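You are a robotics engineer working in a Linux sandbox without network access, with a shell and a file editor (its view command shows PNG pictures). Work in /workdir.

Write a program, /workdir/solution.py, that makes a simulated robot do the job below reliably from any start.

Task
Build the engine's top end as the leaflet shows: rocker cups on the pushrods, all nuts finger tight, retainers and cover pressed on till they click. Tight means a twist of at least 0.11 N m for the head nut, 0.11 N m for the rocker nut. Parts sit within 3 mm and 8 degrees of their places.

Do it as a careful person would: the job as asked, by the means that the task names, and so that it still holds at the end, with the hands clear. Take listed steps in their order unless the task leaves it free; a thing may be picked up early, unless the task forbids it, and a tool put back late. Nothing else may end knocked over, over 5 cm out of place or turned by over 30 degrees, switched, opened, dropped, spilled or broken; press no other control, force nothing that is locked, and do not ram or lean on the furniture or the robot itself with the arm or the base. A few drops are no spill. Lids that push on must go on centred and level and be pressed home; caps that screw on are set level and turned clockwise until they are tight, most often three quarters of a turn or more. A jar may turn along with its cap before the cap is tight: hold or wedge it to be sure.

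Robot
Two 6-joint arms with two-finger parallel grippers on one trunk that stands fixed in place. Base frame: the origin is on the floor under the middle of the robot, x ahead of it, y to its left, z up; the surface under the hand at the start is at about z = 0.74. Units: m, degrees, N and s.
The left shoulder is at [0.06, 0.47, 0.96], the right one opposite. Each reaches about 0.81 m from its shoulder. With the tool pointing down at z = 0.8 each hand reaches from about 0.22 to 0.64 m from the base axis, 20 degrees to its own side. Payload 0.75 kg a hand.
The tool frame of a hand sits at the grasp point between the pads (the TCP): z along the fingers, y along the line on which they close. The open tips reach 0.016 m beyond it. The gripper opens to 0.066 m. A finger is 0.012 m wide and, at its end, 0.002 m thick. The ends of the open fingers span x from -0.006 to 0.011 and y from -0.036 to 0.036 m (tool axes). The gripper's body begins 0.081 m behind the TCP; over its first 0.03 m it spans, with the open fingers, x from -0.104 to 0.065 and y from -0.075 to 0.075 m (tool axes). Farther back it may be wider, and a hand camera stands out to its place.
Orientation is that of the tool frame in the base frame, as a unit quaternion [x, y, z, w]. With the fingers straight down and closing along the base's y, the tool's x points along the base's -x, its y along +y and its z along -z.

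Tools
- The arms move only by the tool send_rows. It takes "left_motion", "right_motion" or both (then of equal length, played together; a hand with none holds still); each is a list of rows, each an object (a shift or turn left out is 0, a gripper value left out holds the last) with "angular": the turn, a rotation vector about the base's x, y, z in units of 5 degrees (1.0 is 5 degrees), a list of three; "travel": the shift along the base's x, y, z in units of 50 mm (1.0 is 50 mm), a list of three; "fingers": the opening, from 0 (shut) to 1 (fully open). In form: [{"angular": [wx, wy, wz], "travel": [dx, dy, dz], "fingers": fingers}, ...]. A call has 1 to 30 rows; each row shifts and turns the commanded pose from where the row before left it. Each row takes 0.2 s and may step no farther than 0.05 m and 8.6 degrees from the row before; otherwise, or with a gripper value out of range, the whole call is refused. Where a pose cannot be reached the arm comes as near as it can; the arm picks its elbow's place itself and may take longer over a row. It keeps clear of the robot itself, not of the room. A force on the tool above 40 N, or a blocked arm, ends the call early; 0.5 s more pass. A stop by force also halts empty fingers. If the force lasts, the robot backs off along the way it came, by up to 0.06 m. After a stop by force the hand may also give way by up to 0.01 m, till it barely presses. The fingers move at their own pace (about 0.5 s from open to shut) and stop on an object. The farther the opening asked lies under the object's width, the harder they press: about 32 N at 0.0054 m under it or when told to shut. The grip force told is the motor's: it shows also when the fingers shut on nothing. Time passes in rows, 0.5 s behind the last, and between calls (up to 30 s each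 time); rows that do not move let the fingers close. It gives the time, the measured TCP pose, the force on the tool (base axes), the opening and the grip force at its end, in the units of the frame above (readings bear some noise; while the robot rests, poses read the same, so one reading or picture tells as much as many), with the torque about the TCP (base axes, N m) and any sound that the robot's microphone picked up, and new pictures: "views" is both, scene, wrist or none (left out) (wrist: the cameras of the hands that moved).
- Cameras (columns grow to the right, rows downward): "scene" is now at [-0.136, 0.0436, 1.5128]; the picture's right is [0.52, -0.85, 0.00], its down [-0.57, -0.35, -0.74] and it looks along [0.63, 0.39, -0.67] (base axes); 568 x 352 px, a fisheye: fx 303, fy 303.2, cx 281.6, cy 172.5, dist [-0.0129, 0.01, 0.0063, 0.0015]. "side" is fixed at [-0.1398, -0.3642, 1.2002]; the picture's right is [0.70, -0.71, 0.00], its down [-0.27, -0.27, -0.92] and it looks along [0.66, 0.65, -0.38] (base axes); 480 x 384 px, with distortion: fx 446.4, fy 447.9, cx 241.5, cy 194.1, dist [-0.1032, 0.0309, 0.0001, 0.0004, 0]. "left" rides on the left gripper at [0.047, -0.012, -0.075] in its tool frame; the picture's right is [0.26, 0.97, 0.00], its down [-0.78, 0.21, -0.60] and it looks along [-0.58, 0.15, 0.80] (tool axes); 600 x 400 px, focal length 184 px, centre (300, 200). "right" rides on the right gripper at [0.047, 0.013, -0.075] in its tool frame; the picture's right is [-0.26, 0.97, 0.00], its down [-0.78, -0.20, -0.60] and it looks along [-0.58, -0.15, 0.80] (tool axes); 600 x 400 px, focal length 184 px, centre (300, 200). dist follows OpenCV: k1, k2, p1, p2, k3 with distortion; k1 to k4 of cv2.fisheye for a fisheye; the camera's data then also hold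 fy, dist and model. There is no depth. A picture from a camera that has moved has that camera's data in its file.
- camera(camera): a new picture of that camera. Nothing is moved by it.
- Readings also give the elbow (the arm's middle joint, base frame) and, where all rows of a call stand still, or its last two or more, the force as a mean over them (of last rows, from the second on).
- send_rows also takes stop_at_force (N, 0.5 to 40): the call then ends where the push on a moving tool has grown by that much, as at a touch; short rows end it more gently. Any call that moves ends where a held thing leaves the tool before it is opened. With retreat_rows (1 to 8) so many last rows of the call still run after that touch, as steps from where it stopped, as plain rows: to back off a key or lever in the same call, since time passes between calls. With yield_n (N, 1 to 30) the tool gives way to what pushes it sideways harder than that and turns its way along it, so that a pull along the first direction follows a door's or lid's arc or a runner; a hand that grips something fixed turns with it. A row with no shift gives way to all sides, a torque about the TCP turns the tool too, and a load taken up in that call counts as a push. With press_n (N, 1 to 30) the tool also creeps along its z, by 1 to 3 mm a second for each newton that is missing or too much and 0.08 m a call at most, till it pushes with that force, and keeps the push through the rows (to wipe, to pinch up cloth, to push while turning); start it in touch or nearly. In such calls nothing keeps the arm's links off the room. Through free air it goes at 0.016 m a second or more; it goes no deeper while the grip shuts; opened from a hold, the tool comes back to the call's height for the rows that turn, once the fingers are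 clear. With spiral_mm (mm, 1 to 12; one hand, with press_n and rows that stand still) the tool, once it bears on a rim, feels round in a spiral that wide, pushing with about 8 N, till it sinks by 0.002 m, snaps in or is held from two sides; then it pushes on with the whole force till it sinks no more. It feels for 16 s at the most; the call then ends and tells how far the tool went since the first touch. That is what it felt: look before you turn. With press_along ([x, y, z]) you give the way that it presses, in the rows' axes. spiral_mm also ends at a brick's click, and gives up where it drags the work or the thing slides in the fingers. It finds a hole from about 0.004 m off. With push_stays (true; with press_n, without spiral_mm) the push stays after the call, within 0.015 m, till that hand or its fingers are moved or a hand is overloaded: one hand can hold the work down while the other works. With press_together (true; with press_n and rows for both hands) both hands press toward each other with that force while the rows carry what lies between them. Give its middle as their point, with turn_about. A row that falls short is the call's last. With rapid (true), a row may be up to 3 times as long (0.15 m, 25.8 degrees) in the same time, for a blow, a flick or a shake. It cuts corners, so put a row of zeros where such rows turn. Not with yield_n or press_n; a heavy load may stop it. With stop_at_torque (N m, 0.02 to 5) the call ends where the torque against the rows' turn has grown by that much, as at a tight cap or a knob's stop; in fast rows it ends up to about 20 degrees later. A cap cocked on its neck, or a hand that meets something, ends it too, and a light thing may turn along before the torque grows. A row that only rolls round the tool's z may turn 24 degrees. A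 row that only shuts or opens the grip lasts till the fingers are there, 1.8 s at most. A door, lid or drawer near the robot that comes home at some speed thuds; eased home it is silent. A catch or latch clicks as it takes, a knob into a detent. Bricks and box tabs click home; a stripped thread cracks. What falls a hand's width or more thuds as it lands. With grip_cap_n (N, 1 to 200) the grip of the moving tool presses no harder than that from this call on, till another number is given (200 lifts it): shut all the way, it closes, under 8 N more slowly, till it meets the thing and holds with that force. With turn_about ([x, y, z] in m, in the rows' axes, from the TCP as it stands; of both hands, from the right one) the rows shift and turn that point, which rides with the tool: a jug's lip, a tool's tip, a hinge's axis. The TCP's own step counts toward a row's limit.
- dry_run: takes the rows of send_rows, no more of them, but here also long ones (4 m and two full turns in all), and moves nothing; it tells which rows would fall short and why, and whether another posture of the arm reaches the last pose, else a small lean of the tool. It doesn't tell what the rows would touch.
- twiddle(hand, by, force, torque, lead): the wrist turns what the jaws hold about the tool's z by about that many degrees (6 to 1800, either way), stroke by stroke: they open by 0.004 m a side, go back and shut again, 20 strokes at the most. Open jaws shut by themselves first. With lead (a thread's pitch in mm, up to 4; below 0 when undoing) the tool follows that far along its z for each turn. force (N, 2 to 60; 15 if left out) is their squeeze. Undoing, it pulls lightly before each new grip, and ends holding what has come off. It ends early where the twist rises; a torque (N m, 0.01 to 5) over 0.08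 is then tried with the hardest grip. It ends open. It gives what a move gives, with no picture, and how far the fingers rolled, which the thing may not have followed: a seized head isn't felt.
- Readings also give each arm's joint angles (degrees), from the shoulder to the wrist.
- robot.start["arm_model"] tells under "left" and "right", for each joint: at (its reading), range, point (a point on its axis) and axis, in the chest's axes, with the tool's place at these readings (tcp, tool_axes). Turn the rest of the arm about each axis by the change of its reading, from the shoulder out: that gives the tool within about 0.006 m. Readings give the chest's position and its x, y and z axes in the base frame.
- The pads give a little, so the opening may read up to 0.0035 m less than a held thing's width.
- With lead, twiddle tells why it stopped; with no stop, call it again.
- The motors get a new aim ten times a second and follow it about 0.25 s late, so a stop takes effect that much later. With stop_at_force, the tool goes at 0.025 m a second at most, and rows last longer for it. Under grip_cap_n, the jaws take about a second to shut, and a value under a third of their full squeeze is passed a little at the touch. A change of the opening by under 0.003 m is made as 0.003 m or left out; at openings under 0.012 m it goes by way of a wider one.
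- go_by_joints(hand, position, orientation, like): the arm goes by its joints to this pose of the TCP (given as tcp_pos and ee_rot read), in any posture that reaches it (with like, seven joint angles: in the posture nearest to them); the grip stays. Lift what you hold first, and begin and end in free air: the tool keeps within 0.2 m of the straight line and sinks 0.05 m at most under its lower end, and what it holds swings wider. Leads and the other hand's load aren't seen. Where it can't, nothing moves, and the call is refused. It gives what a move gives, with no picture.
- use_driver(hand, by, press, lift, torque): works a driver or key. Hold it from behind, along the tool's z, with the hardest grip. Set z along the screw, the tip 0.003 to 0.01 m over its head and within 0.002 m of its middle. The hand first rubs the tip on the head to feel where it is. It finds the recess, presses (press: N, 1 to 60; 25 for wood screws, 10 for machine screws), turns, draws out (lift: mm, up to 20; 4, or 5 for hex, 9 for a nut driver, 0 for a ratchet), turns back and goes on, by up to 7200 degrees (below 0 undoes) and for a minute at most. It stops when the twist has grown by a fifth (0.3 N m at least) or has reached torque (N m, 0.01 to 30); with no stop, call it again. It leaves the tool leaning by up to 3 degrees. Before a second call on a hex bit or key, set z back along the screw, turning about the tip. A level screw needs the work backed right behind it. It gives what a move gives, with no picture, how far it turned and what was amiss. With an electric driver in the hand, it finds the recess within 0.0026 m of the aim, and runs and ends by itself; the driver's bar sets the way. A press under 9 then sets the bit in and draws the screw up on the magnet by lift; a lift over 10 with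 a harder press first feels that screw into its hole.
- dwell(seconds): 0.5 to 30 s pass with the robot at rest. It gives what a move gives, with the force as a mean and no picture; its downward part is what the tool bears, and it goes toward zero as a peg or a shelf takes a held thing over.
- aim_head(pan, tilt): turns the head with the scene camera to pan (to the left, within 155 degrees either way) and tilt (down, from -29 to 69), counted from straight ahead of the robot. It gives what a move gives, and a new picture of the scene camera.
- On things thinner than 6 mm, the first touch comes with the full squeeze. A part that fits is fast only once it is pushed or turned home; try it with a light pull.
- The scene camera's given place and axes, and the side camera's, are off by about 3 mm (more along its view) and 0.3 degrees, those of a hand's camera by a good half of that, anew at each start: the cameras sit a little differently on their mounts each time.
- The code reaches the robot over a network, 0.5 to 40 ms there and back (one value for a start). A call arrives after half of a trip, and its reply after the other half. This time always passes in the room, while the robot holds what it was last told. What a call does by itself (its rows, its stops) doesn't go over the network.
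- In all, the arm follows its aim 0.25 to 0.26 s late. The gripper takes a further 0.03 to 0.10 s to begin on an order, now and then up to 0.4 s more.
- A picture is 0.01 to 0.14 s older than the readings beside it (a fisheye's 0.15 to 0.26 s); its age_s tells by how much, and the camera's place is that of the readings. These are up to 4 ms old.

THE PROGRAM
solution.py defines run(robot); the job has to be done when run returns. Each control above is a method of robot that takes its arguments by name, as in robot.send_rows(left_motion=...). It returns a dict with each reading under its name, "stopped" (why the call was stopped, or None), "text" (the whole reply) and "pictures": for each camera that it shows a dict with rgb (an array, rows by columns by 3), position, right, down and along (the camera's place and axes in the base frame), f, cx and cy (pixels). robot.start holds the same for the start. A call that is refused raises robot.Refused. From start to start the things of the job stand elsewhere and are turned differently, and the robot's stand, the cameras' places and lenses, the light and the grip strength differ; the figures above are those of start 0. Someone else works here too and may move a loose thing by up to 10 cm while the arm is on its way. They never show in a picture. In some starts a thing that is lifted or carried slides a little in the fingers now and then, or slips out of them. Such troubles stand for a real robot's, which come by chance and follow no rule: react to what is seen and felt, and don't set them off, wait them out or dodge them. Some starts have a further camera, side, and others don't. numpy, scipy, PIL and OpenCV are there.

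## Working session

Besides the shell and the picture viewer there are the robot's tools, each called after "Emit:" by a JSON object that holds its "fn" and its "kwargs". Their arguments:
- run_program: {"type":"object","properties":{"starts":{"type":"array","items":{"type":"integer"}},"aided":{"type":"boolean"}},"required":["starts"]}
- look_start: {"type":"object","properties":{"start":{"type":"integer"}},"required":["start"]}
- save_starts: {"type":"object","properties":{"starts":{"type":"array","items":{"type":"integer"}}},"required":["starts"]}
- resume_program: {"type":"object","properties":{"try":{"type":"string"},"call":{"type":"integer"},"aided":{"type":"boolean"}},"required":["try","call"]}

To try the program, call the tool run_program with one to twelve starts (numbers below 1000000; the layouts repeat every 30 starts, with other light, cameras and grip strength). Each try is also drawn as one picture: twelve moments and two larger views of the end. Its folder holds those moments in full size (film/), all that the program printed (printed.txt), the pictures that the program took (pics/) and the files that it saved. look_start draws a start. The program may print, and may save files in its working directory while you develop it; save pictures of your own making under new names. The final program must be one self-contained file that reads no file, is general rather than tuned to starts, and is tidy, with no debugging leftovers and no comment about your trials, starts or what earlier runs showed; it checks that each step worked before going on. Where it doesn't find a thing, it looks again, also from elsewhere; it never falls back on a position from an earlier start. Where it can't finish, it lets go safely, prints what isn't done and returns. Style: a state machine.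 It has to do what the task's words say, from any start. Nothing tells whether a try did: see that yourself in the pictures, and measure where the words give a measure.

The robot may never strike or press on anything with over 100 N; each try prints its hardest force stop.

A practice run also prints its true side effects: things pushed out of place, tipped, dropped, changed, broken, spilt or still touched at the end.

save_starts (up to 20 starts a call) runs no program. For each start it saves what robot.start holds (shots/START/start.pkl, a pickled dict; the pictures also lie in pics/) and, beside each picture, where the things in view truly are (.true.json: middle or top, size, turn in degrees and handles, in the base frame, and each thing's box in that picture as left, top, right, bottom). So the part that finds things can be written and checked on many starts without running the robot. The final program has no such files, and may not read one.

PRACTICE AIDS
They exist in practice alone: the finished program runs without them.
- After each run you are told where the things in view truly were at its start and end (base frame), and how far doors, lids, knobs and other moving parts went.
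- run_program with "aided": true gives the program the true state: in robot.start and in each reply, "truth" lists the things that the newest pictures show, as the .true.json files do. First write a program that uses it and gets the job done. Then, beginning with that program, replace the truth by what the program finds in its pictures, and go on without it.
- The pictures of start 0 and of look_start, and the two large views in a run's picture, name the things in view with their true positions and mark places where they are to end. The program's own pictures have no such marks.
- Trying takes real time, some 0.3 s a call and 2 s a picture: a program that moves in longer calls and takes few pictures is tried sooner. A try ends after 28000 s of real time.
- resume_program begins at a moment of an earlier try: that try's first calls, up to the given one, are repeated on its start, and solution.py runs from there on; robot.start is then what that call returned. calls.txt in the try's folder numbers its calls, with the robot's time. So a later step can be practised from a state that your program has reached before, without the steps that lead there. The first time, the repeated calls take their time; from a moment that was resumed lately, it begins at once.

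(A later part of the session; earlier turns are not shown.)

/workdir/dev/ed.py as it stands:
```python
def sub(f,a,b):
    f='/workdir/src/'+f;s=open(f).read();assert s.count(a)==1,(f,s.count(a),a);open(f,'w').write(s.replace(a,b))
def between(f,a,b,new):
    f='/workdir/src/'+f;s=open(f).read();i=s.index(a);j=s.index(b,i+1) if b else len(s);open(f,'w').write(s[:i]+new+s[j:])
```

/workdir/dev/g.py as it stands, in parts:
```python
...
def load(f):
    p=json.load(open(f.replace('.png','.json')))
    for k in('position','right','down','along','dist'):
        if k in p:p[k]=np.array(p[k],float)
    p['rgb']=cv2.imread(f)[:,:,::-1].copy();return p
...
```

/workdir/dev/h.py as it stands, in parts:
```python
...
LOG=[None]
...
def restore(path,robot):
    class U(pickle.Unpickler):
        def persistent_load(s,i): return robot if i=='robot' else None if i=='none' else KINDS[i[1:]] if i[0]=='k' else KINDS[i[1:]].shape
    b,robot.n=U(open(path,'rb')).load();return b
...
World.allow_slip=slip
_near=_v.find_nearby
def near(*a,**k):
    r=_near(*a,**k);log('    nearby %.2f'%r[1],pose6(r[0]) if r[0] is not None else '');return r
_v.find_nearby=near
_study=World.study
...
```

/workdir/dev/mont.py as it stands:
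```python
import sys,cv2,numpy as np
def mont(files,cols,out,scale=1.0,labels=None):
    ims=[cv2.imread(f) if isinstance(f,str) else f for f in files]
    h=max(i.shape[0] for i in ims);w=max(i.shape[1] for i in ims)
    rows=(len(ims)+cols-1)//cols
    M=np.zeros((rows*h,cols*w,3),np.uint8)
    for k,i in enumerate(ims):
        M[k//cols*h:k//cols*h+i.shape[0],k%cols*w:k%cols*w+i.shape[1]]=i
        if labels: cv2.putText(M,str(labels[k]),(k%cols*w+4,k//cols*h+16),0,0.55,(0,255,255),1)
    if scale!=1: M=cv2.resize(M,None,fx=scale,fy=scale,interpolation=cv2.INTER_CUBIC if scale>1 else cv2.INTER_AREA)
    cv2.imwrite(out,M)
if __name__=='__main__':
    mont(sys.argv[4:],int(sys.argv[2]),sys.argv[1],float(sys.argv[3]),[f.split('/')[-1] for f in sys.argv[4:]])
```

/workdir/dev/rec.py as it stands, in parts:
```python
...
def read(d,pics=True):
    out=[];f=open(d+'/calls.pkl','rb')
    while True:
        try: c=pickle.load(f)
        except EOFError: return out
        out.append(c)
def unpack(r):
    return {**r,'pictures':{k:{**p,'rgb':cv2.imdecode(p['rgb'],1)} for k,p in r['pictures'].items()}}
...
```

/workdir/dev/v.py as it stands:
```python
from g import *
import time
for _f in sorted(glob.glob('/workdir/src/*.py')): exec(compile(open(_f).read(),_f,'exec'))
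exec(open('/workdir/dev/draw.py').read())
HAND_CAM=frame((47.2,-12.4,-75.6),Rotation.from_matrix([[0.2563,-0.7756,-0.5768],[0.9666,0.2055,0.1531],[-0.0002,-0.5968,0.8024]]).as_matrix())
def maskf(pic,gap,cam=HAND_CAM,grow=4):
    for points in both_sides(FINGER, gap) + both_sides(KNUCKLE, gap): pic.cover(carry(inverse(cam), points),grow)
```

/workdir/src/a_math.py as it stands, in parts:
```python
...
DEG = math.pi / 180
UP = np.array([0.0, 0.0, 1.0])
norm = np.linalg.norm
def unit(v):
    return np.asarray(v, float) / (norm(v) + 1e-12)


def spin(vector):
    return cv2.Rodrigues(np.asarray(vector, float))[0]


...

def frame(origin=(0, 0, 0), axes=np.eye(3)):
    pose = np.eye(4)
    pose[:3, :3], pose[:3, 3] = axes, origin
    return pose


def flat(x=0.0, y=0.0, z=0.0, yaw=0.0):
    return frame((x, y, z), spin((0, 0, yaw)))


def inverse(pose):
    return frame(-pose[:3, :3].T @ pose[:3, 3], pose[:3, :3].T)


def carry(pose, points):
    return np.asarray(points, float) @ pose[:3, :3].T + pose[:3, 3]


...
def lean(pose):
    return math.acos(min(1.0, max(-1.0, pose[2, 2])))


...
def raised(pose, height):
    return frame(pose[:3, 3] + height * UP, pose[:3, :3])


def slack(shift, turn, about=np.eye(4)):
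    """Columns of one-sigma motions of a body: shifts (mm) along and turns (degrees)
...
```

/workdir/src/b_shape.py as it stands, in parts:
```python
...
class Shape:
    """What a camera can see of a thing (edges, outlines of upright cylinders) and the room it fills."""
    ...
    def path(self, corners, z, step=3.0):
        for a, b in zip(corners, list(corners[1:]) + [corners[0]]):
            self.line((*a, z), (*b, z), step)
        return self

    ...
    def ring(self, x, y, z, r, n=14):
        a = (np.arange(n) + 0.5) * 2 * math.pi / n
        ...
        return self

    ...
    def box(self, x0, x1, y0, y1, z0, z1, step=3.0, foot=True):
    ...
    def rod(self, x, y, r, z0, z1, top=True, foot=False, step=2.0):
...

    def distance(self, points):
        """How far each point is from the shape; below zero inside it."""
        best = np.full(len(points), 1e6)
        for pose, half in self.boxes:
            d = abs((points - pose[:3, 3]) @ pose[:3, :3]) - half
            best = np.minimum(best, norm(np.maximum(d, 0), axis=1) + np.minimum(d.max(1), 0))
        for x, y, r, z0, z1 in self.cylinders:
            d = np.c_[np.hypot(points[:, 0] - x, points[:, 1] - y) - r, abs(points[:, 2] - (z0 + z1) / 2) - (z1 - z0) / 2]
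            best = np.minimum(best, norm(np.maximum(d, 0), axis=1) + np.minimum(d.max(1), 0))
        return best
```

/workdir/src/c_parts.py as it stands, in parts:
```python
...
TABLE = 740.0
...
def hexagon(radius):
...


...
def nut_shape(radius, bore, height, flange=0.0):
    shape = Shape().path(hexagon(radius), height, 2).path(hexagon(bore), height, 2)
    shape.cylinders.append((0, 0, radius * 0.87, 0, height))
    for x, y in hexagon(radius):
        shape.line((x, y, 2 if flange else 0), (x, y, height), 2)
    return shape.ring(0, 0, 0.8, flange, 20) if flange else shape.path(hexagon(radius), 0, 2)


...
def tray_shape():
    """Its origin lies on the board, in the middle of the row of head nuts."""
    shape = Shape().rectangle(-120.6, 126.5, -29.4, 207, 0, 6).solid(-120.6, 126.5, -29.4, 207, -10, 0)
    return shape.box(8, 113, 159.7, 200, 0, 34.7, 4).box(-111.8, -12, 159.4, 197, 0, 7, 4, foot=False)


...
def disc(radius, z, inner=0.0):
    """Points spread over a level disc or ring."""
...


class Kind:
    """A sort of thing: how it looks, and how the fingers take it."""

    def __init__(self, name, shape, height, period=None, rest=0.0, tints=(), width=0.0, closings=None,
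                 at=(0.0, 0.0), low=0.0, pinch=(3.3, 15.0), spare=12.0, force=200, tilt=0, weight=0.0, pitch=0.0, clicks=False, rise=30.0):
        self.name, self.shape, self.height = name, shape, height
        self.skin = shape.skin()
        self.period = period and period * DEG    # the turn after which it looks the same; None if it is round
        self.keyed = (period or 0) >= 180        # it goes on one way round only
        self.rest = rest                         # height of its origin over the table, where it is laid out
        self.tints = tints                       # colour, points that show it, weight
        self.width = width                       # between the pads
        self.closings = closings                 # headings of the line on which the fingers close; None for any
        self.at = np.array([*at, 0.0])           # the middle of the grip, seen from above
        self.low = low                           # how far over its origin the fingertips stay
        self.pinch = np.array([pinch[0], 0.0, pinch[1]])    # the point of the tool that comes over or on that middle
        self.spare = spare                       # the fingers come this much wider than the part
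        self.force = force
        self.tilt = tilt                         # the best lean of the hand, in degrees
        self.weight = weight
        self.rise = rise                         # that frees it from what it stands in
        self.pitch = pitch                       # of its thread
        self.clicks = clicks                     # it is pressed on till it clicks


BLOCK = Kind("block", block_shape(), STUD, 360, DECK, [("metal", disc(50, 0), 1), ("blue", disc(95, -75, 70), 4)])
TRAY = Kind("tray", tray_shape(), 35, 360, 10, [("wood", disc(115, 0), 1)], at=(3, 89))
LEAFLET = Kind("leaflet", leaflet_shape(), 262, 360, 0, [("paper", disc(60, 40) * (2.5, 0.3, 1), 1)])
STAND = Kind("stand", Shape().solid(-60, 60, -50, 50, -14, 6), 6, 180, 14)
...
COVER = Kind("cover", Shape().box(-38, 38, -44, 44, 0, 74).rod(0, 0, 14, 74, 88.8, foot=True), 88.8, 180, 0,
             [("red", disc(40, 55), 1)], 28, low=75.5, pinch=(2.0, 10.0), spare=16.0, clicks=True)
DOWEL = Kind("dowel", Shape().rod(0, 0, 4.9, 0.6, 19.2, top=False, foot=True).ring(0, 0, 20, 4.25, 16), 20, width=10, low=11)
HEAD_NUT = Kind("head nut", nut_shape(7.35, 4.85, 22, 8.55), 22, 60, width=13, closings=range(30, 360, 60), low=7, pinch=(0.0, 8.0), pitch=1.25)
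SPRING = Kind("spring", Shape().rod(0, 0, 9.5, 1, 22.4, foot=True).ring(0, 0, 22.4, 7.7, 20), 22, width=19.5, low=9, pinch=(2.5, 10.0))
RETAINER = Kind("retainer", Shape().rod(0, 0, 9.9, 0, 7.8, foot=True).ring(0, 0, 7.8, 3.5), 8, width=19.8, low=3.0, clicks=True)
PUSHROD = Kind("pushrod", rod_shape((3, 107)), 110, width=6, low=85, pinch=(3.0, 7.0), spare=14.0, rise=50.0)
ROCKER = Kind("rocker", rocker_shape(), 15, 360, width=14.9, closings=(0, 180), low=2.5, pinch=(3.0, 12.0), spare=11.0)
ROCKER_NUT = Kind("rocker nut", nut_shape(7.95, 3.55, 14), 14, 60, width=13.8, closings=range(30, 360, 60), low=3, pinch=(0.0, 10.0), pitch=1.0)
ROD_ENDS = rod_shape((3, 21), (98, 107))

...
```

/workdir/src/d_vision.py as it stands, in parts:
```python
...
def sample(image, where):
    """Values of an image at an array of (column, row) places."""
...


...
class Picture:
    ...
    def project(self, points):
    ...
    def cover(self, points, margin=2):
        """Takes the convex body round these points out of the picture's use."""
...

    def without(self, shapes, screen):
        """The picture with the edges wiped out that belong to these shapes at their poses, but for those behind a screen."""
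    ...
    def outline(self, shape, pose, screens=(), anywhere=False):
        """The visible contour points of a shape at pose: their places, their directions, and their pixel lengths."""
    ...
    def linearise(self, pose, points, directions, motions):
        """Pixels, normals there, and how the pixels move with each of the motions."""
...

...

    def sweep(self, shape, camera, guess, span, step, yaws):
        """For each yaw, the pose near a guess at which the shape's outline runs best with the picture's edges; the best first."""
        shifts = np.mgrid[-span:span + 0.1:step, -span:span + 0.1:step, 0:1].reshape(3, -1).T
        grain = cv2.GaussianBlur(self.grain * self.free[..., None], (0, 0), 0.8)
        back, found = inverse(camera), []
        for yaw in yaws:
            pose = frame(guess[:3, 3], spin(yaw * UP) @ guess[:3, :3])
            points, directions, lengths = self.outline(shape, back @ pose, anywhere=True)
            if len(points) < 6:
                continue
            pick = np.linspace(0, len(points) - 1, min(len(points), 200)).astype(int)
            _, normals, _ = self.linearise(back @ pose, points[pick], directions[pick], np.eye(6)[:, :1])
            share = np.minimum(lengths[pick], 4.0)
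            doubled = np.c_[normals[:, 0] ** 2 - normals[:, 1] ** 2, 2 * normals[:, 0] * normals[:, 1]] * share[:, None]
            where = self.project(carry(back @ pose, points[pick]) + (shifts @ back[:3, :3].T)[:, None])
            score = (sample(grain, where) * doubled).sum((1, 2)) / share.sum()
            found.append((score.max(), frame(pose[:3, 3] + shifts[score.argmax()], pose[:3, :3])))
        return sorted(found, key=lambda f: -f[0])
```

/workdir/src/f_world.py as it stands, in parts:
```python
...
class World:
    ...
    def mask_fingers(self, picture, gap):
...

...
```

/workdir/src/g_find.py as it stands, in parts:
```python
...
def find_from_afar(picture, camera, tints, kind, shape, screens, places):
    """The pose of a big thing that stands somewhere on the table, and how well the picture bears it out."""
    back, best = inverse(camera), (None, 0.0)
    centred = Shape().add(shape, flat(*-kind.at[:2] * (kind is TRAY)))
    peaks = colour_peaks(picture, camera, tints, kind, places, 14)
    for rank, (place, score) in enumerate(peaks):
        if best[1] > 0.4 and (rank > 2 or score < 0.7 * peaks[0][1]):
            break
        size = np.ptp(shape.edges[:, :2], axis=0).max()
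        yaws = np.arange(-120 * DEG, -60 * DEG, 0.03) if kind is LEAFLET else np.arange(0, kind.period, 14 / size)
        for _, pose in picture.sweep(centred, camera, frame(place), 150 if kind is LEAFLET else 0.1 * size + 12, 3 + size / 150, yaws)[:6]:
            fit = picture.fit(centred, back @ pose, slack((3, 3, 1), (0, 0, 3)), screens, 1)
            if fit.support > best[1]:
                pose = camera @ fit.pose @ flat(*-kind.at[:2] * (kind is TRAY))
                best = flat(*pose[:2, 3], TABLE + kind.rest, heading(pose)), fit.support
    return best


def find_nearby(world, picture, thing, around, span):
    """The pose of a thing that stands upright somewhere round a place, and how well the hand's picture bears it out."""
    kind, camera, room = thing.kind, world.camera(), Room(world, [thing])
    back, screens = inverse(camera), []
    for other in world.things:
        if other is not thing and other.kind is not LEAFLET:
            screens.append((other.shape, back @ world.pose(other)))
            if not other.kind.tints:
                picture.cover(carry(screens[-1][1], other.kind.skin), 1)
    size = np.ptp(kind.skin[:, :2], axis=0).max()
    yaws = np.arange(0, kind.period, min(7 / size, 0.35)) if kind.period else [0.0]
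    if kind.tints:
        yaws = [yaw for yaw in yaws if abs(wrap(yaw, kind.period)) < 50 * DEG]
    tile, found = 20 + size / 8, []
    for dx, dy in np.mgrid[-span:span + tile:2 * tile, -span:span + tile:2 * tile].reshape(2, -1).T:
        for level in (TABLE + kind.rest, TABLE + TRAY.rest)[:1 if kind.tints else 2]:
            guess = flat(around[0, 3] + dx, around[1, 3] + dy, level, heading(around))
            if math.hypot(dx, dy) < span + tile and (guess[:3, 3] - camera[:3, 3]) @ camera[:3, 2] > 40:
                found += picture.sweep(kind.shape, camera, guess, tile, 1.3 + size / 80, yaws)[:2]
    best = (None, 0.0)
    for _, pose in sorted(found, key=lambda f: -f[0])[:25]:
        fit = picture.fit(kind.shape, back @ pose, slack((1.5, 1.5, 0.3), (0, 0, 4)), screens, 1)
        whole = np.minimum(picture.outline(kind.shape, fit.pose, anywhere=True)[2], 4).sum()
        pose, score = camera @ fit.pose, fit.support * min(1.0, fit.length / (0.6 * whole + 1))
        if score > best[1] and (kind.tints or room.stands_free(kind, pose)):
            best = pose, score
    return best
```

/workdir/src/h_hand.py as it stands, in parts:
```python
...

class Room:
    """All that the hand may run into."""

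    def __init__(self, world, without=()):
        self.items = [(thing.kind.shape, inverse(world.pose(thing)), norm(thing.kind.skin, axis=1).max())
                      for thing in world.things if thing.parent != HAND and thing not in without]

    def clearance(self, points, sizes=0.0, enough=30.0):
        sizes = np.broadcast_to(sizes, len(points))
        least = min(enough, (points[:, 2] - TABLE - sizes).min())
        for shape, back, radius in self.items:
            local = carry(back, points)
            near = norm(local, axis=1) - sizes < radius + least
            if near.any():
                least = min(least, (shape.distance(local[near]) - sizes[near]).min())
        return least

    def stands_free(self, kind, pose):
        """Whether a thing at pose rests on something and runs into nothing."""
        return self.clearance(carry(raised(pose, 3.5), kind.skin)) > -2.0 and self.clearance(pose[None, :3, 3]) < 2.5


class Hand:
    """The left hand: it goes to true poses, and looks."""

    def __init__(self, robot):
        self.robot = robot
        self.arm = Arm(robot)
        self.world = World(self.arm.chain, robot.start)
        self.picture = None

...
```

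Emit:
{"fn": "run_program", "kwargs": {"starts": [1,2,3,4], "aided": true}}

```text
start 1: the program ran to its end; ended at 640 s after 249 calls; force stops 0; side effects: none; picture: runs/039_start1/film.png
truly, at the start (base frame, m): copper head gasket middle [0.357, 0.589, 0.755], turned -86.0 degrees; cylinder head middle [0.526, 0.541, 0.784], turned -101.0 degrees; valve spring middle [0.522, 0.093, 0.761], turned -116.0 degrees; engine pushrod middle [0.523, -0.041, 0.805], turned -116.0 degrees; rocker arm middle [0.448, 0.007, 0.757], turned -116.0 degrees; valve spring middle [0.5, 0.049, 0.761], turned -116.0 degrees; engine pushrod middle [0.499, -0.09, 0.805], turned -116.0 degrees; rocker arm middle [0.429, -0.034, 0.757], turned -116.0 degrees; head nut middle [0.414, 0.146, 0.761], turned -116.0 degrees; head nut middle [0.389, 0.094, 0.761], turned -116.0 degrees; head nut middle [0.363, 0.042, 0.761], turned -116.0 degrees; head nut middle [0.338, -0.01, 0.761], turned -116.0 degrees; spring retainer middle [0.468, 0.12, 0.754], turned -116.0 degrees; rocker nut middle [0.436, -0.084, 0.757], turned -116.0 degrees; spring retainer middle [0.446, 0.075, 0.754], turned -116.0 degrees; rocker nut middle [0.382, -0.057, 0.757], turned -116.0 degrees
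truly, at the end (base frame, m): copper head gasket middle [0.358, 0.581, 0.755], turned -87.0 degrees; cylinder head middle [0.526, 0.541, 0.784], turned -101.0 degrees; valve spring middle [0.528, 0.112, 0.761], turned -116.0 degrees; engine pushrod middle [0.521, -0.038, 0.805], turned -116.0 degrees; rocker arm middle [0.444, 0.016, 0.757], turned -116.0 degrees; valve spring middle [0.474, 0.071, 0.76], turned -134.0 degrees; engine pushrod middle [0.43, -0.057, 0.753], turned -106.0 degrees; rocker arm middle [0.417, -0.017, 0.757], turned -115.0 degrees; head nut middle [0.413, 0.149, 0.761], turned -116.0 degrees; head nut middle [0.433, 0.171, 0.761], turned -118.0 degrees; head nut middle [0.362, 0.046, 0.761], turned -116.0 degrees; head nut middle [0.336, -0.009, 0.761], turned -116.0 degrees; spring retainer middle [0.465, 0.123, 0.754], turned -115.0 degrees; rocker nut middle [0.434, -0.08, 0.757], turned -116.0 degrees; spring retainer middle [0.442, 0.08, 0.754], turned -117.0 degrees; rocker nut middle [0.422, 0.003, 0.757], turned -25.0 degrees
dowel      from z 875,  11 from drop,  17 from home; at [563.  79.] tilt 0 z [0.757, 0.777]
dowel      from z 872,   4 from drop,  15 from home; at [543.  33.] tilt 0 z [0.757, 0.777]
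retainer   from z 878,   4 from drop,   4 from home; at [465. 122.] tilt 0 z [0.75, 0.758]
retainer   from z 878,   4 from drop,   5 from home; at [443.  78.] tilt 0 z [0.75, 0.758]
rocker nut from z 801 lost
rocker nut from z 831,   4 from drop,   3 from home; at [435. -82.] tilt 0 z [0.75, 0.764]
head nut   from z 851,   4 from drop,   3 from home; at [413. 148.] tilt 0 z [0.75, 0.772]
head nut   from z 853,  57 from drop,  89 from home; at [433. 169.] tilt 0 z [0.75, 0.772]
head nut   from z 796,  27 from drop,   4 from home; at [363.  44.] tilt 0 z [0.75, 0.772]
head nut   from z 878,   2 from drop,   1 from home; at [337. -11.] tilt 0 z [0.75, 0.772]
spring     from z 791,  50 from drop,  20 from home; at [528. 110.] tilt 0 z [0.75, 0.772]
spring     from z 870,  16 from drop,  32 from home; at [474.  69.] tilt 90 z [0.75, 0.769]
rocker     from z 880,   7 from drop,   7 from home; at [445.  14.] tilt 0 z [0.75, 0.765]
rocker     from z 877,   9 from drop,  17 from home; at [418. -19.] tilt 0 z [0.75, 0.765]
pushrod    from z 831,  17 from drop,   2 from home; at [522. -39.] tilt 0 z [0.75, 0.859]
pushrod    from z 833,  69 from drop,  75 from home; at [430. -57.] tilt 90 z [0.749, 0.756]
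gasket     from z 907,   7 from drop,   6 from home; at [358. 581.] tilt 0 z [0.754, 0.756]
cover from z 833 lost

start 2: the program ran to its end; ended at 630 s after 238 calls; force stops 0; side effects: none; picture: runs/039_start2/film.png
truly, at the start (base frame, m): locating dowel middle [0.512, 0.155, 0.76], turned -108.0 degrees; locating dowel middle [0.496, 0.108, 0.76], turned -108.0 degrees; copper head gasket middle [0.33, 0.576, 0.755], turned -113.0 degrees; cylinder head middle [0.505, 0.534, 0.784], turned -65.0 degrees; valve spring middle [0.455, 0.174, 0.761], turned -108.0 degrees; engine pushrod middle [0.474, 0.041, 0.805], turned -108.0 degrees; rocker arm middle [0.394, 0.078, 0.757], turned -108.0 degrees; valve spring middle [0.439, 0.127, 0.761], turned -108.0 degrees; engine pushrod middle [0.457, -0.011, 0.805], turned -108.0 degrees; rocker arm middle [0.38, 0.036, 0.757], turned -108.0 degrees; head nut middle [0.341, 0.211, 0.761], turned -108.0 degrees; head nut middle [0.323, 0.156, 0.761], turned -108.0 degrees; head nut middle [0.305, 0.101, 0.761], turned -108.0 degrees; head nut middle [0.287, 0.046, 0.761], turned -108.0 degrees; spring retainer middle [0.398, 0.193, 0.754], turned -108.0 degrees; rocker nut middle [0.393, -0.013, 0.757], turned -108.0 degrees
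truly, at the end (base frame, m): locating dowel middle [0.525, 0.152, 0.762], turned -109.0 degrees; locating dowel middle [0.607, 0.12, 0.745], turned -26.0 degrees; copper head gasket middle [0.329, 0.576, 0.755], turned -113.0 degrees; cylinder head middle [0.505, 0.534, 0.784], turned -65.0 degrees; valve spring middle [0.455, 0.197, 0.76], turned 180.0 degrees; engine pushrod middle [0.422, 0.114, 0.753], turned 32.0 degrees; rocker arm middle [0.392, 0.081, 0.757], turned -108.0 degrees; valve spring middle [0.439, 0.127, 0.761], turned -108.0 degrees; engine pushrod middle [0.475, 0.115, 0.76], turned 147.0 degrees; rocker arm middle [0.378, 0.035, 0.757], turned -108.0 degrees; head nut middle [0.341, 0.214, 0.761], turned -108.0 degrees; head nut middle [0.367, 0.187, 0.761], turned -109.0 degrees; head nut middle [0.307, 0.103, 0.761], turned -109.0 degrees; head nut middle [0.321, 0.074, 0.761], turned -108.0 degrees; spring retainer middle [0.397, 0.194, 0.754], turned -107.0 degrees; rocker nut middle [0.392, -0.01, 0.757], turned -108.0 degrees
dowel      from z 844,  18 from drop,  18 from home; at [525. 152.] tilt 90 z [0.756, 0.768]
dowel      from z 849,  19 from drop,  21 from home; at [511. 105.] tilt 91 z [0.756, 0.768]
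retainer   from z 822,   7 from drop,   6 from home; at [397. 194.] tilt 0 z [0.75, 0.758]
retainer from z 828 lost
rocker nut from z 876,  66 from drop,  65 from home; at [393. -13.] tilt 0 z [0.75, 0.764]
rocker nut from z 883 lost
head nut   from z 878,   3 from drop,   8 from home; at [341. 214.] tilt 0 z [0.75, 0.772]
head nut   from z 839,  62 from drop,  60 from home; at [367. 187.] tilt 0 z [0.75, 0.772]
head nut   from z 799,  28 from drop,   9 from home; at [307. 103.] tilt 0 z [0.75, 0.772]
head nut   from z 805,  56 from drop,  51 from home; at [321.  74.] tilt 0 z [0.75, 0.772]
spring     from z 894,  26 from drop,  27 from home; at [455. 197.] tilt 90 z [0.747, 0.772]
spring     from z 886,   9 from drop,   7 from home; at [439. 127.] tilt 0 z [0.75, 0.772]
rocker     from z 851,   8 from drop,   8 from home; at [392.  81.] tilt 0 z [0.75, 0.765]
rocker     from z 854,   8 from drop,   6 from home; at [378.  35.] tilt 0 z [0.75, 0.765]
pushrod    from z 878,  59 from drop,  90 from home; at [422. 114.] tilt 90 z [0.749, 0.756]
pushrod    from z 820,  87 from drop, 133 from home; at [475. 115.] tilt 89 z [0.755, 0.765]
gasket     from z 826,   4 from drop,   4 from home; at [329. 576.] tilt 0 z [0.754, 0.756]
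cover from z 867 lost

start 3: the program ran to its end; ended at 623 s after 243 calls; force stops 0; side effects: none; picture: runs/039_start3/film.png
truly, at the start (base frame, m): locating dowel middle [0.547, 0.152, 0.76], turned -83.0 degrees; locating dowel middle [0.553, 0.103, 0.76], turned -83.0 degrees; copper head gasket middle [0.433, 0.564, 0.755], turned -105.0 degrees; cylinder head middle [0.593, 0.566, 0.784], turned -87.0 degrees; valve spring middle [0.487, 0.145, 0.761], turned -83.0 degrees; engine pushrod middle [0.561, 0.033, 0.805], turned -83.0 degrees; rocker arm middle [0.473, 0.033, 0.757], turned -83.0 degrees; valve spring middle [0.493, 0.095, 0.761], turned -83.0 degrees; engine pushrod middle [0.568, -0.021, 0.805], turned -83.0 degrees; rocker arm middle [0.478, -0.012, 0.757], turned -83.0 degrees; head nut middle [0.368, 0.131, 0.761], turned -83.0 degrees; head nut middle [0.375, 0.073, 0.761], turned -83.0 degrees; head nut middle [0.382, 0.016, 0.761], turned -83.0 degrees; head nut middle [0.389, -0.042, 0.761], turned -83.0 degrees; spring retainer middle [0.428, 0.138, 0.754], turned -83.0 degrees; rocker nut middle [0.511, -0.05, 0.757], turned -83.0 degrees
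truly, at the end (base frame, m): locating dowel middle [0.527, 0.164, 0.767], turned -83.0 degrees; locating dowel middle [0.555, 0.101, 0.762], turned -95.0 degrees; copper head gasket middle [0.427, 0.56, 0.755], turned -104.0 degrees; cylinder head middle [0.593, 0.566, 0.784], turned -87.0 degrees; valve spring middle [0.486, 0.147, 0.761], turned -83.0 degrees; engine pushrod middle [0.508, 0.104, 0.757], turned -139.0 degrees; rocker arm middle [0.463, 0.043, 0.757], turned -85.0 degrees; valve spring middle [0.491, 0.096, 0.761], turned -82.0 degrees; engine pushrod middle [0.467, -0.086, 0.751], turned 27.0 degrees; rocker arm middle [0.447, -0.005, 0.757], turned -85.0 degrees; head nut middle [0.412, 0.214, 0.751], turned -84.0 degrees; head nut middle [0.443, 0.148, 0.761], turned -83.0 degrees; head nut middle [0.415, 0.076, 0.761], turned -84.0 degrees; head nut middle [0.385, -0.037, 0.761], turned -83.0 degrees; spring retainer middle [0.424, 0.139, 0.754], turned -83.0 degrees; rocker nut middle [0.511, -0.051, 0.757], turned -79.0 degrees
dowel      from z 893,   8 from drop,  20 from home; at [528. 163.] tilt 0 z [0.757, 0.777]
dowel      from z 871,  14 from drop,   6 from home; at [556. 100.] tilt 52 z [0.75, 0.773]
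retainer   from z 882,   8 from drop,   2 from home; at [426. 138.] tilt 0 z [0.75, 0.758]
retainer from z 855 lost
rocker nut from z 875 lost
rocker nut from z 877,   4 from drop,   5 from home; at [512. -53.] tilt 0 z [0.75, 0.764]
head nut   from z 848,  75 from drop,  97 from home; at [412. 214.] tilt 0 z [0.74, 0.762]
head nut   from z 847,  68 from drop, 103 from home; at [444. 147.] tilt 0 z [0.75, 0.772]
head nut   from z 815,  11 from drop,  71 from home; at [416.  75.] tilt 0 z [0.75, 0.772]
head nut   from z 871,  12 from drop,   5 from home; at [386. -38.] tilt 0 z [0.75, 0.772]
spring     from z 895,   2 from drop,   4 from home; at [487. 145.] tilt 0 z [0.75, 0.772]
spring     from z 871,   1 from drop,   3 from home; at [492.  95.] tilt 0 z [0.75, 0.772]
rocker     from z 881,   6 from drop,  12 from home; at [464.  42.] tilt 0 z [0.75, 0.765]
skip rocker search
pushrod    from z 833,  67 from drop,  85 from home; at [510. 103.] tilt 95 z [0.749, 0.765]
pushrod    from z 833, 124 from drop, 116 from home; at [467. -86.] tilt 99 z [0.739, 0.763]
gasket     from z 903,   5 from drop,   3 from home; at [428. 564.] tilt 0 z [0.754, 0.756]
cover from z 861 lost

start 4: the program ran to its end; ended at 598 s after 228 calls; force stops 0; side effects: none; picture: runs/039_start4/film.png
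truly, at the start (base frame, m): locating dowel middle [0.513, 0.194, 0.76], turned -93.0 degrees; locating dowel middle [0.51, 0.144, 0.76], turned -93.0 degrees; copper head gasket middle [0.322, 0.485, 0.755], turned -121.0 degrees; cylinder head middle [0.529, 0.512, 0.784], turned -83.0 degrees; valve spring middle [0.453, 0.197, 0.761], turned -93.0 degrees; engine pushrod middle [0.507, 0.075, 0.805], turned -93.0 degrees; rocker arm middle [0.419, 0.089, 0.757], turned -93.0 degrees; valve spring middle [0.45, 0.147, 0.761], turned -93.0 degrees; engine pushrod middle [0.504, 0.02, 0.805], turned -93.0 degrees; rocker arm middle [0.417, 0.044, 0.757], turned -93.0 degrees; head nut middle [0.333, 0.204, 0.761], turned -93.0 degrees; head nut middle [0.33, 0.146, 0.761], turned -93.0 degrees; head nut middle [0.327, 0.088, 0.761], turned -93.0 degrees; head nut middle [0.324, 0.03, 0.761], turned -93.0 degrees; spring retainer middle [0.393, 0.2, 0.754], turned -93.0 degrees; rocker nut middle [0.443, 0.001, 0.757], turned -93.0 degrees
truly, at the end (base frame, m): locating dowel middle [0.512, 0.195, 0.76], turned -93.0 degrees; locating dowel middle [0.64, 0.126, 0.745], turned 180.0 degrees; copper head gasket middle [0.32, 0.487, 0.755], turned -120.0 degrees; cylinder head middle [0.529, 0.512, 0.784], turned -83.0 degrees; valve spring middle [0.452, 0.198, 0.761], turned -90.0 degrees; engine pushrod middle [0.507, 0.074, 0.805], turned -94.0 degrees; rocker arm middle [0.416, 0.09, 0.757], turned -93.0 degrees; valve spring middle [0.451, 0.147, 0.761], turned -92.0 degrees; engine pushrod middle [0.452, 0.11, 0.753], turned 30.0 degrees; rocker arm middle [0.416, 0.046, 0.757], turned -93.0 degrees; head nut middle [0.332, 0.204, 0.761], turned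 -93.0 degrees; head nut middle [0.444, 0.219, 0.758], turned -115.0 degrees; head nut middle [0.362, 0.16, 0.761], turned -93.0 degrees; head nut middle [0.335, 0.041, 0.761], turned -93.0 degrees; spring retainer middle [0.393, 0.203, 0.754], turned -93.0 degrees; rocker nut middle [0.444, 0.001, 0.757], turned -93.0 degrees
dowel      from z 827,   4 from drop,   2 from home; at [512. 195.] tilt 0 z [0.75, 0.77]
dowel      from z 877, 137 from drop, 130 from home; at [640. 126.] tilt 90 z [0.74, 0.75]
retainer   from z 880,   4 from drop,   2 from home; at [393. 203.] tilt 0 z [0.75, 0.758]
skip retainer search
rocker nut from z 878 lost
rocker nut from z 872,   1 from drop,   1 from home; at [444.   1.] tilt 0 z [0.75, 0.764]
head nut   from z 829,   7 from drop,   4 from home; at [332. 204.] tilt 0 z [0.75, 0.772]
head nut   from z 869,  50 from drop, 132 from home; at [444. 219.] tilt 91 z [0.746, 0.769]
head nut   from z 855,  68 from drop,  77 from home; at [362. 160.] tilt 0 z [0.75, 0.772]
head nut   from z 798,  64 from drop,  12 from home; at [335.  41.] tilt 0 z [0.75, 0.772]
spring     from z 871,   5 from drop,   4 from home; at [452. 198.] tilt 0 z [0.75, 0.772]
spring     from z 886,   3 from drop,   3 from home; at [451. 147.] tilt 0 z [0.75, 0.772]
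rocker     from z 881,  15 from drop,   3 from home; at [417.  90.] tilt 0 z [0.75, 0.765]
rocker     from z 880,   4 from drop,   2 from home; at [416.  46.] tilt 0 z [0.75, 0.765]
pushrod    from z 849,  25 from drop,   3 from home; at [507.  74.] tilt 2 z [0.75, 0.86]
pushrod    from z 937,  40 from drop, 103 from home; at [452. 110.] tilt 90 z [0.749, 0.757]
gasket     from z 861,   8 from drop,   7 from home; at [320. 487.] tilt 0 z [0.754, 0.756]
cover from z 836 lost
```

```bash
cd /workdir/dev; python3 - <<'E'
from h import *
from mont import mont
ims=[];N=[]
for s,idx in ((2,0),(2,1),(2,10),(3,1),(3,13),(3,14),(4,1),(4,6),(2,15)):
    d='/workdir/runs/039_start%d'%s;D=pickle.load(open(d+'/drops.pkl','rb'));c=read(d)
    name,ns,t,at,home=D[idx];n=ns[1]
    im=unpack(c[n][2])['pictures']['left']['rgb'][::-1,::-1,::-1];ims.append(im.copy());N.append('%d %s %s'%(s,name,t and t['tilt']))
mont(ims,3,'/workdir/tmp/m.png',1,N)
E
```

```text
(no output)
```

View /workdir/tmp/m.png

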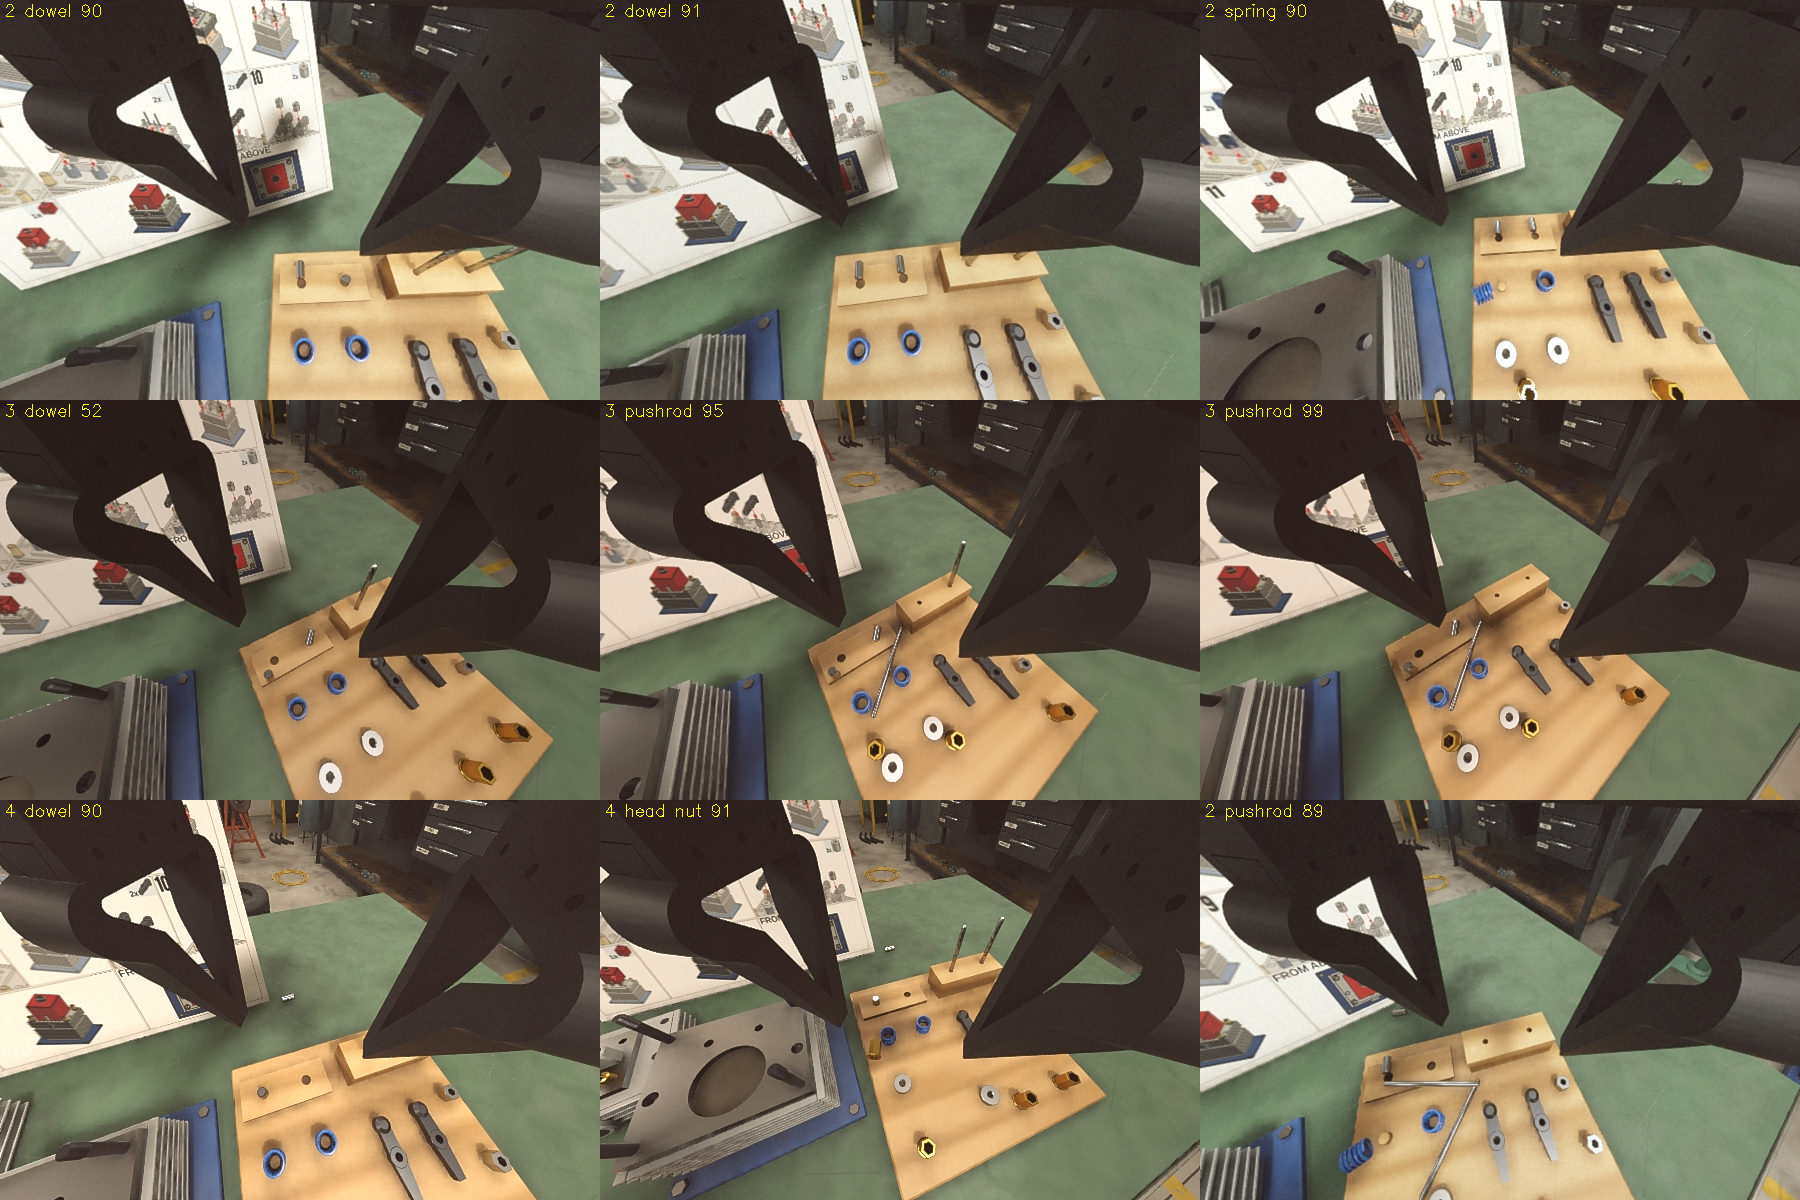

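```bash
cd /workdir; cp -r src tmp/src_before_drop; cat > /tmp/e.py <<'E'
from ed import *
sub('a_math.py','''def frame(origin''','''def swing(a, b, most=math.pi):
    """The shortest turn that takes the direction a to b, or by at most an angle toward it."""
    axis = np.cross(a, b)
    return spin(unit(axis) * min(most, math.atan2(norm(axis), np.dot(a, b))))


def frame(origin''')
sub('b_shape.py','''    def distance(self''','''    def top(self, points):
        """The height of the shape over each point; far below where it is not over it."""
        best = np.full(len(points), -1e6)
        for pose, half in self.boxes:
            inside = (abs((points - pose[:3, 3]) @ pose[:3, :2]) < half[:2]).all(1)
            best[inside] = np.maximum(best[inside], pose[2, 3] + half[2])
        for x, y, r, _, z in self.cylinders:
            inside = np.hypot(points[:, 0] - x, points[:, 1] - y) < r
            best[inside] = np.maximum(best[inside], z)
        return best

    def distance(self''')
sub('c_parts.py','''    return shape.ring(0, 0, 0.8, flange, 20) if flange else shape.path(hexagon(radius), 0, 2)
''','''    if flange:
        shape.cylinders.append((0, 0, flange, 0, 1))
    return shape.ring(0, 0, 0.8, flange, 20) if flange else shape.path(hexagon(radius), 0, 2)
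''')
sub('c_parts.py','''    return shape.box(8, 113''','''    for x in (-87, -37):
        shape.ring(x, 180, 7, 5.3).rod(x, 120, 5, 0, 5)
    for x in (33, 88):
        shape.ring(x, 180, 34.7, 3.6)
    return shape.box(8, 113''')
sub('c_parts.py','''class Kind:''','''def resting(skin, up):
    """The pose of a shape that lies on level ground, its middle over the origin, with a direction of its own upward."""
    axes = swing(up, UP)
    points = skin @ axes.T
    return frame(-np.r_[(points.min(0) + points.max(0))[:2] / 2, points[:, 2].min()], axes)


SIDE = (0.0, 1.0, 0.0)


class Kind:''')
sub('c_parts.py','''clicks=False, rise=30.0):''','''clicks=False,
                 rise=30.0, ups=(UP,), even=False, topple=18):''')
sub('c_parts.py','''it is pressed on till it clicks
''','''it is pressed on till it clicks
        self.rests = [resting(self.skin, up) for up in ups]    # the ways in which it may come to lie
        self.even = even                         # its two ends are alike
        self.topple = topple * DEG               # let go at this lean, it still settles upright
''')
sub('c_parts.py','spare=16.0, clicks=True)','spare=16.0, clicks=True, ups=(UP, SIDE, (1, 0, 0)))')
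sub('c_parts.py','20, width=10, low=11)','20, width=10, low=11,\n             ups=(UP, SIDE), even=True, topple=12)')
sub('c_parts.py','low=7, pinch=(0.0, 8.0), pitch=1.25)','low=7, pinch=(0.0, 8.0),\n                pitch=1.25, ups=(UP, (0, 1, -0.1)))')
sub('c_parts.py','low=9, pinch=(2.5, 10.0))','low=9, pinch=(2.5, 10.0),\n              ups=(UP, SIDE), even=True)')
sub('c_parts.py','low=3.0, clicks=True)','low=3.0, clicks=True,\n                ups=(UP, SIDE), even=True, topple=36)')
sub('c_parts.py','rise=50.0)','rise=50.0, ups=(SIDE,), even=True)')
sub('c_parts.py','pinch=(3.0, 12.0), spare=11.0)\nROCKER_NUT','pinch=(3.0, 12.0), spare=11.0,\n              ups=(UP, (1, 0, 0), (-1, 0, 0), (0, 0.06, -1)), topple=36)\nROCKER_NUT')
sub('c_parts.py','pinch=(0.0, 10.0), pitch=1.0)','pinch=(0.0, 10.0),\n                  pitch=1.0, ups=(UP, SIDE), even=True)')
between('d_vision.py','    def sweep(self','',  '''    def sweep(self, shape, camera, guesses, span, step):
        """For each guess, the pose near it at which the shape's outline runs best with the picture's edges; the best first."""
        shifts = np.mgrid[-span:span + 0.1:step, -span:span + 0.1:step, 0:1].reshape(3, -1).T
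        grain = cv2.GaussianBlur(self.grain * self.free[..., None], (0, 0), 0.8)
        back, found = inverse(camera), []
        for pose in guesses:
            points, directions, lengths = self.outline(shape, back @ pose, anywhere=True)
            if len(points) < 6:
                continue
            pick = np.linspace(0, len(points) - 1, min(len(points), 200)).astype(int)
            _, normals, _ = self.linearise(back @ pose, points[pick], directions[pick], np.eye(6)[:, :1])
            share = np.minimum(lengths[pick], 4.0)
            doubled = np.c_[normals[:, 0] ** 2 - normals[:, 1] ** 2, 2 * normals[:, 0] * normals[:, 1]] * share[:, None]
            where = self.project(carry(back @ pose, points[pick]) + (shifts @ back[:3, :3].T)[:, None])
            score = (sample(grain, where) * doubled).sum((1, 2)) / share.sum()
            found.append((score.max(), frame(pose[:3, 3] + shifts[score.argmax()], pose[:3, :3])))
        return sorted(found, key=lambda f: -f[0])
''')
sub('g_find.py','''        for _, pose in picture.sweep(centred, camera, frame(place), 150 if kind is LEAFLET else 0.1 * size + 12, 3 + size / 150, yaws)[:6]:''','''        guesses = [flat(*place, yaw) for yaw in yaws]
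        for _, pose in picture.sweep(centred, camera, guesses, 150 if kind is LEAFLET else 0.1 * size + 12, 3 + size / 150)[:6]:''')
between('g_find.py','def find_nearby','','''def clear_picture(world, picture, thing):
    """The hand's picture without all that the other things account for, and those things as screens."""
    back, picture = inverse(world.camera()), copy.copy(picture)
    picture.free = picture.free.copy()
    others = [(other.kind, back @ world.pose(other)) for other in world.things if other is not thing]
    for kind, pose in others:
        if kind not in (TRAY, STAND):
            picture.cover(carry(pose, kind.skin), 1)
    screens = [(kind.shape, pose) for kind, pose in others if kind is TRAY]
    return picture.without(screens, (Shape(), np.eye(4))), screens


def stray_spots(world, picture, thing, around, refuted):
    """The places round a place at which a cleared picture shows the most edges."""
    camera, size = world.camera(), min(thing.kind.width, 25)
    places = np.mgrid[-260:261:4.0, -260:261:4.0, 0:1].reshape(3, -1).T + around
    places[:, 2] = Room(world, [thing]).floor(places) + size / 2
    seen = carry(inverse(camera), places)
    edges = norm(picture.grain, axis=2) ** 2 * picture.free
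    edges = cv2.GaussianBlur(edges, (0, 0), 4) - 0.8 * cv2.GaussianBlur(edges, (0, 0), 14)
    score = sample(edges, picture.project(seen)[:, None])[:, 0] * (seen[:, 2] > 40) * (norm(seen, axis=1) < 420)
    score /= 1 + (norm((places - around)[:, :2], axis=1) / 200) ** 2
    spots = []
    for place in refuted:
        score[norm(places - place, axis=1) < 12] = 0
    while len(spots) < 8 and score.max() > 0.02:
        spots.append(places[score.argmax()])
        score[norm(places - spots[-1], axis=1) < 22] = 0
    return spots


def find_resting(world, picture, screens, thing, spots):
    """The pose of a thing that has come to rest near one of these spots, and how well a cleared picture bears it out."""
    kind, camera, room = thing.kind, world.camera(), Room(world, [thing])
    back, found = inverse(camera), []
    for rest in kind.rests:
        size = np.ptp(carry(rest, kind.skin)[:, :2], axis=0).max()
        period = (kind.period or 0.1) if lean(rest) < 0.1 else math.pi * (2 - kind.even)
        for spot in spots:
            for level in set(room.floor(spot + disc(size / 2, 0)).round()):
                guesses = [flat(*spot[:2], level, yaw) @ rest for yaw in np.arange(0, period, min(7 / size, 0.35))]
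                found += [(score, pose, rest) for score, pose in picture.sweep(kind.shape, camera, guesses, 6 + size / 3, 1.2 + size / 80)[:2]]
    best = (None, 0.0)
    for _, pose, rest in sorted(found, key=lambda f: -f[0])[:30]:
        fit = picture.fit(kind.shape, back @ pose, slack((1.5, 1.5, 0.5), (1.5, 1.5, 4), inverse(rest)), screens, 2)
        whole = np.minimum(picture.outline(kind.shape, fit.pose, anywhere=True)[2], 4).sum()
        pose, score = camera @ fit.pose, fit.support * min(1.0, fit.length / (0.7 * whole + 1))
        if score > best[1] and room.bears(kind, pose):
            best = pose, score
    return best
''')
between('h_hand.py','class Room','class Hand','''class Room:
    """All that the hand may run into."""

    def __init__(self, world, without=()):
        self.items = [(thing.kind, inverse(world.pose(thing)), norm(thing.kind.skin, axis=1).max())
                      for thing in world.things if thing.parent != HAND and thing not in without]

    def clearance(self, points, sizes=0.0, enough=30.0):
        sizes = np.broadcast_to(sizes, len(points))
        least = min(enough, (points[:, 2] - TABLE - sizes).min())
        for kind, back, radius in self.items:
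            local = carry(back, points)
            near = norm(local, axis=1) - sizes < radius + least
            if near.any():
                least = min(least, (kind.shape.distance(local[near]) - sizes[near]).min())
        return least

    def floor(self, points):
        """The height of what lies uppermost at each of these places."""
        tops = [kind.shape.top(carry(back, points)) + inverse(back)[2, 3] for kind, back, _ in self.items if kind is not LEAFLET]
        return np.max(tops + [np.full(len(points), TABLE)], axis=0)

    def bears(self, kind, pose):
        """Whether a thing at pose rests on something and runs into nothing."""
        return self.clearance(carry(raised(pose, 3.5), kind.skin)) > -2.0 and self.clearance(carry(pose, kind.skin)) < 3.0


''')
E
cd dev; PYTHONPATH=. python3 /tmp/e.py; sed -i 's/^_near=_v.find_nearby/_near=_v.find_resting/; s/^_v.find_nearby=near/_v.find_resting=near/' h.py
cat > t17.py <<'E'
"""offline search on recorded drops: t17.py starts [kinds] """
from h import *
import h
from mont import mont
h.LOG[0]=open('/dev/null','w')
class R: Refused=Exception
ims=[];N=[];want=sys.argv[2].split(',') if len(sys.argv)>2 else None
for s in sys.argv[1].split(','):
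    d='/workdir/runs/039_start'+s;D=pickle.load(open(d+'/drops.pkl','rb'));c=read(d)
    for i,(name,ns,t,at,home) in enumerate(D):
        if want and name not in want and '%d'%i not in want: continue
        line='%s.%d %-10s %s'%(s,i,name,t and t['tilt']);t0=time.process_time()
        for n in ns:
            b=restore(glob.glob(d+'/ck_%04d*'%n)[0],R());w=b.world;th=b.job.thing
            pic=Picture(unpack(c[n][2])['pictures']['left']);w.mask_fingers(pic,b.arm.gap)
            p2,sc=clear_picture(w,pic,th);spots=stray_spots(w,p2,th,(at[:3,3]+home[:3,3])/2,[])
            pose,score=find_resting(w,p2,sc,th,spots);e=''
            if t:
                tc=np.array(t['centre'])*1000;rank=[k for k,p in enumerate(spots) if norm((p-tc)[:2])<12+(th.kind.height/2 if th.kind is PUSHROD else 20*(th.kind.keyed))]
                e='r%s'%(rank[0] if rank else '-')
                if pose is not None:
                    sk=th.kind.skin;m=carry(pose,(sk.min(0)+sk.max(0))/2);e+=' d%3.0f z%2.0f'%(norm((m-tc)[:2]),m[2]-tc[2])
            line+=' | %.2f %3.0f %-13s'%(score,lean(pose)/DEG if pose is not None else -1,e)
            if want:
                back=inverse(w.camera());im=pic.rgb[:,:,::-1].copy()
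                for p in spots: cv2.circle(im,tuple(pic.project(carry(back,p)).astype(int)),9,(255,0,255),1)
                if pose is not None:
                    for u in pic.project(carry(back@pose,pic.outline(th.kind.shape,back@pose)[0])): cv2.circle(im,tuple((u*8).astype(int)),4,(0,255,255),-1,cv2.LINE_AA,3)
                ims.append(im[::-1,::-1].copy());N.append('%s.%d %.2f'%(s,i,score))
        print(line,'%.0fs'%(time.process_time()-t0),flush=True)
if ims: mont(ims[:12],4,'/workdir/tmp/m.png',1,N[:12])
E
(python3 t17.py 1,2 > /tmp/a.txt &  python3 t17.py 3,4 > /tmp/b.txt; wait); cat /tmp/a.txt /tmp/b.txt
```

```text
Still running in the background as job /tmp/bash_jobs.1000/80103d6abf80 (pid 7360).
```

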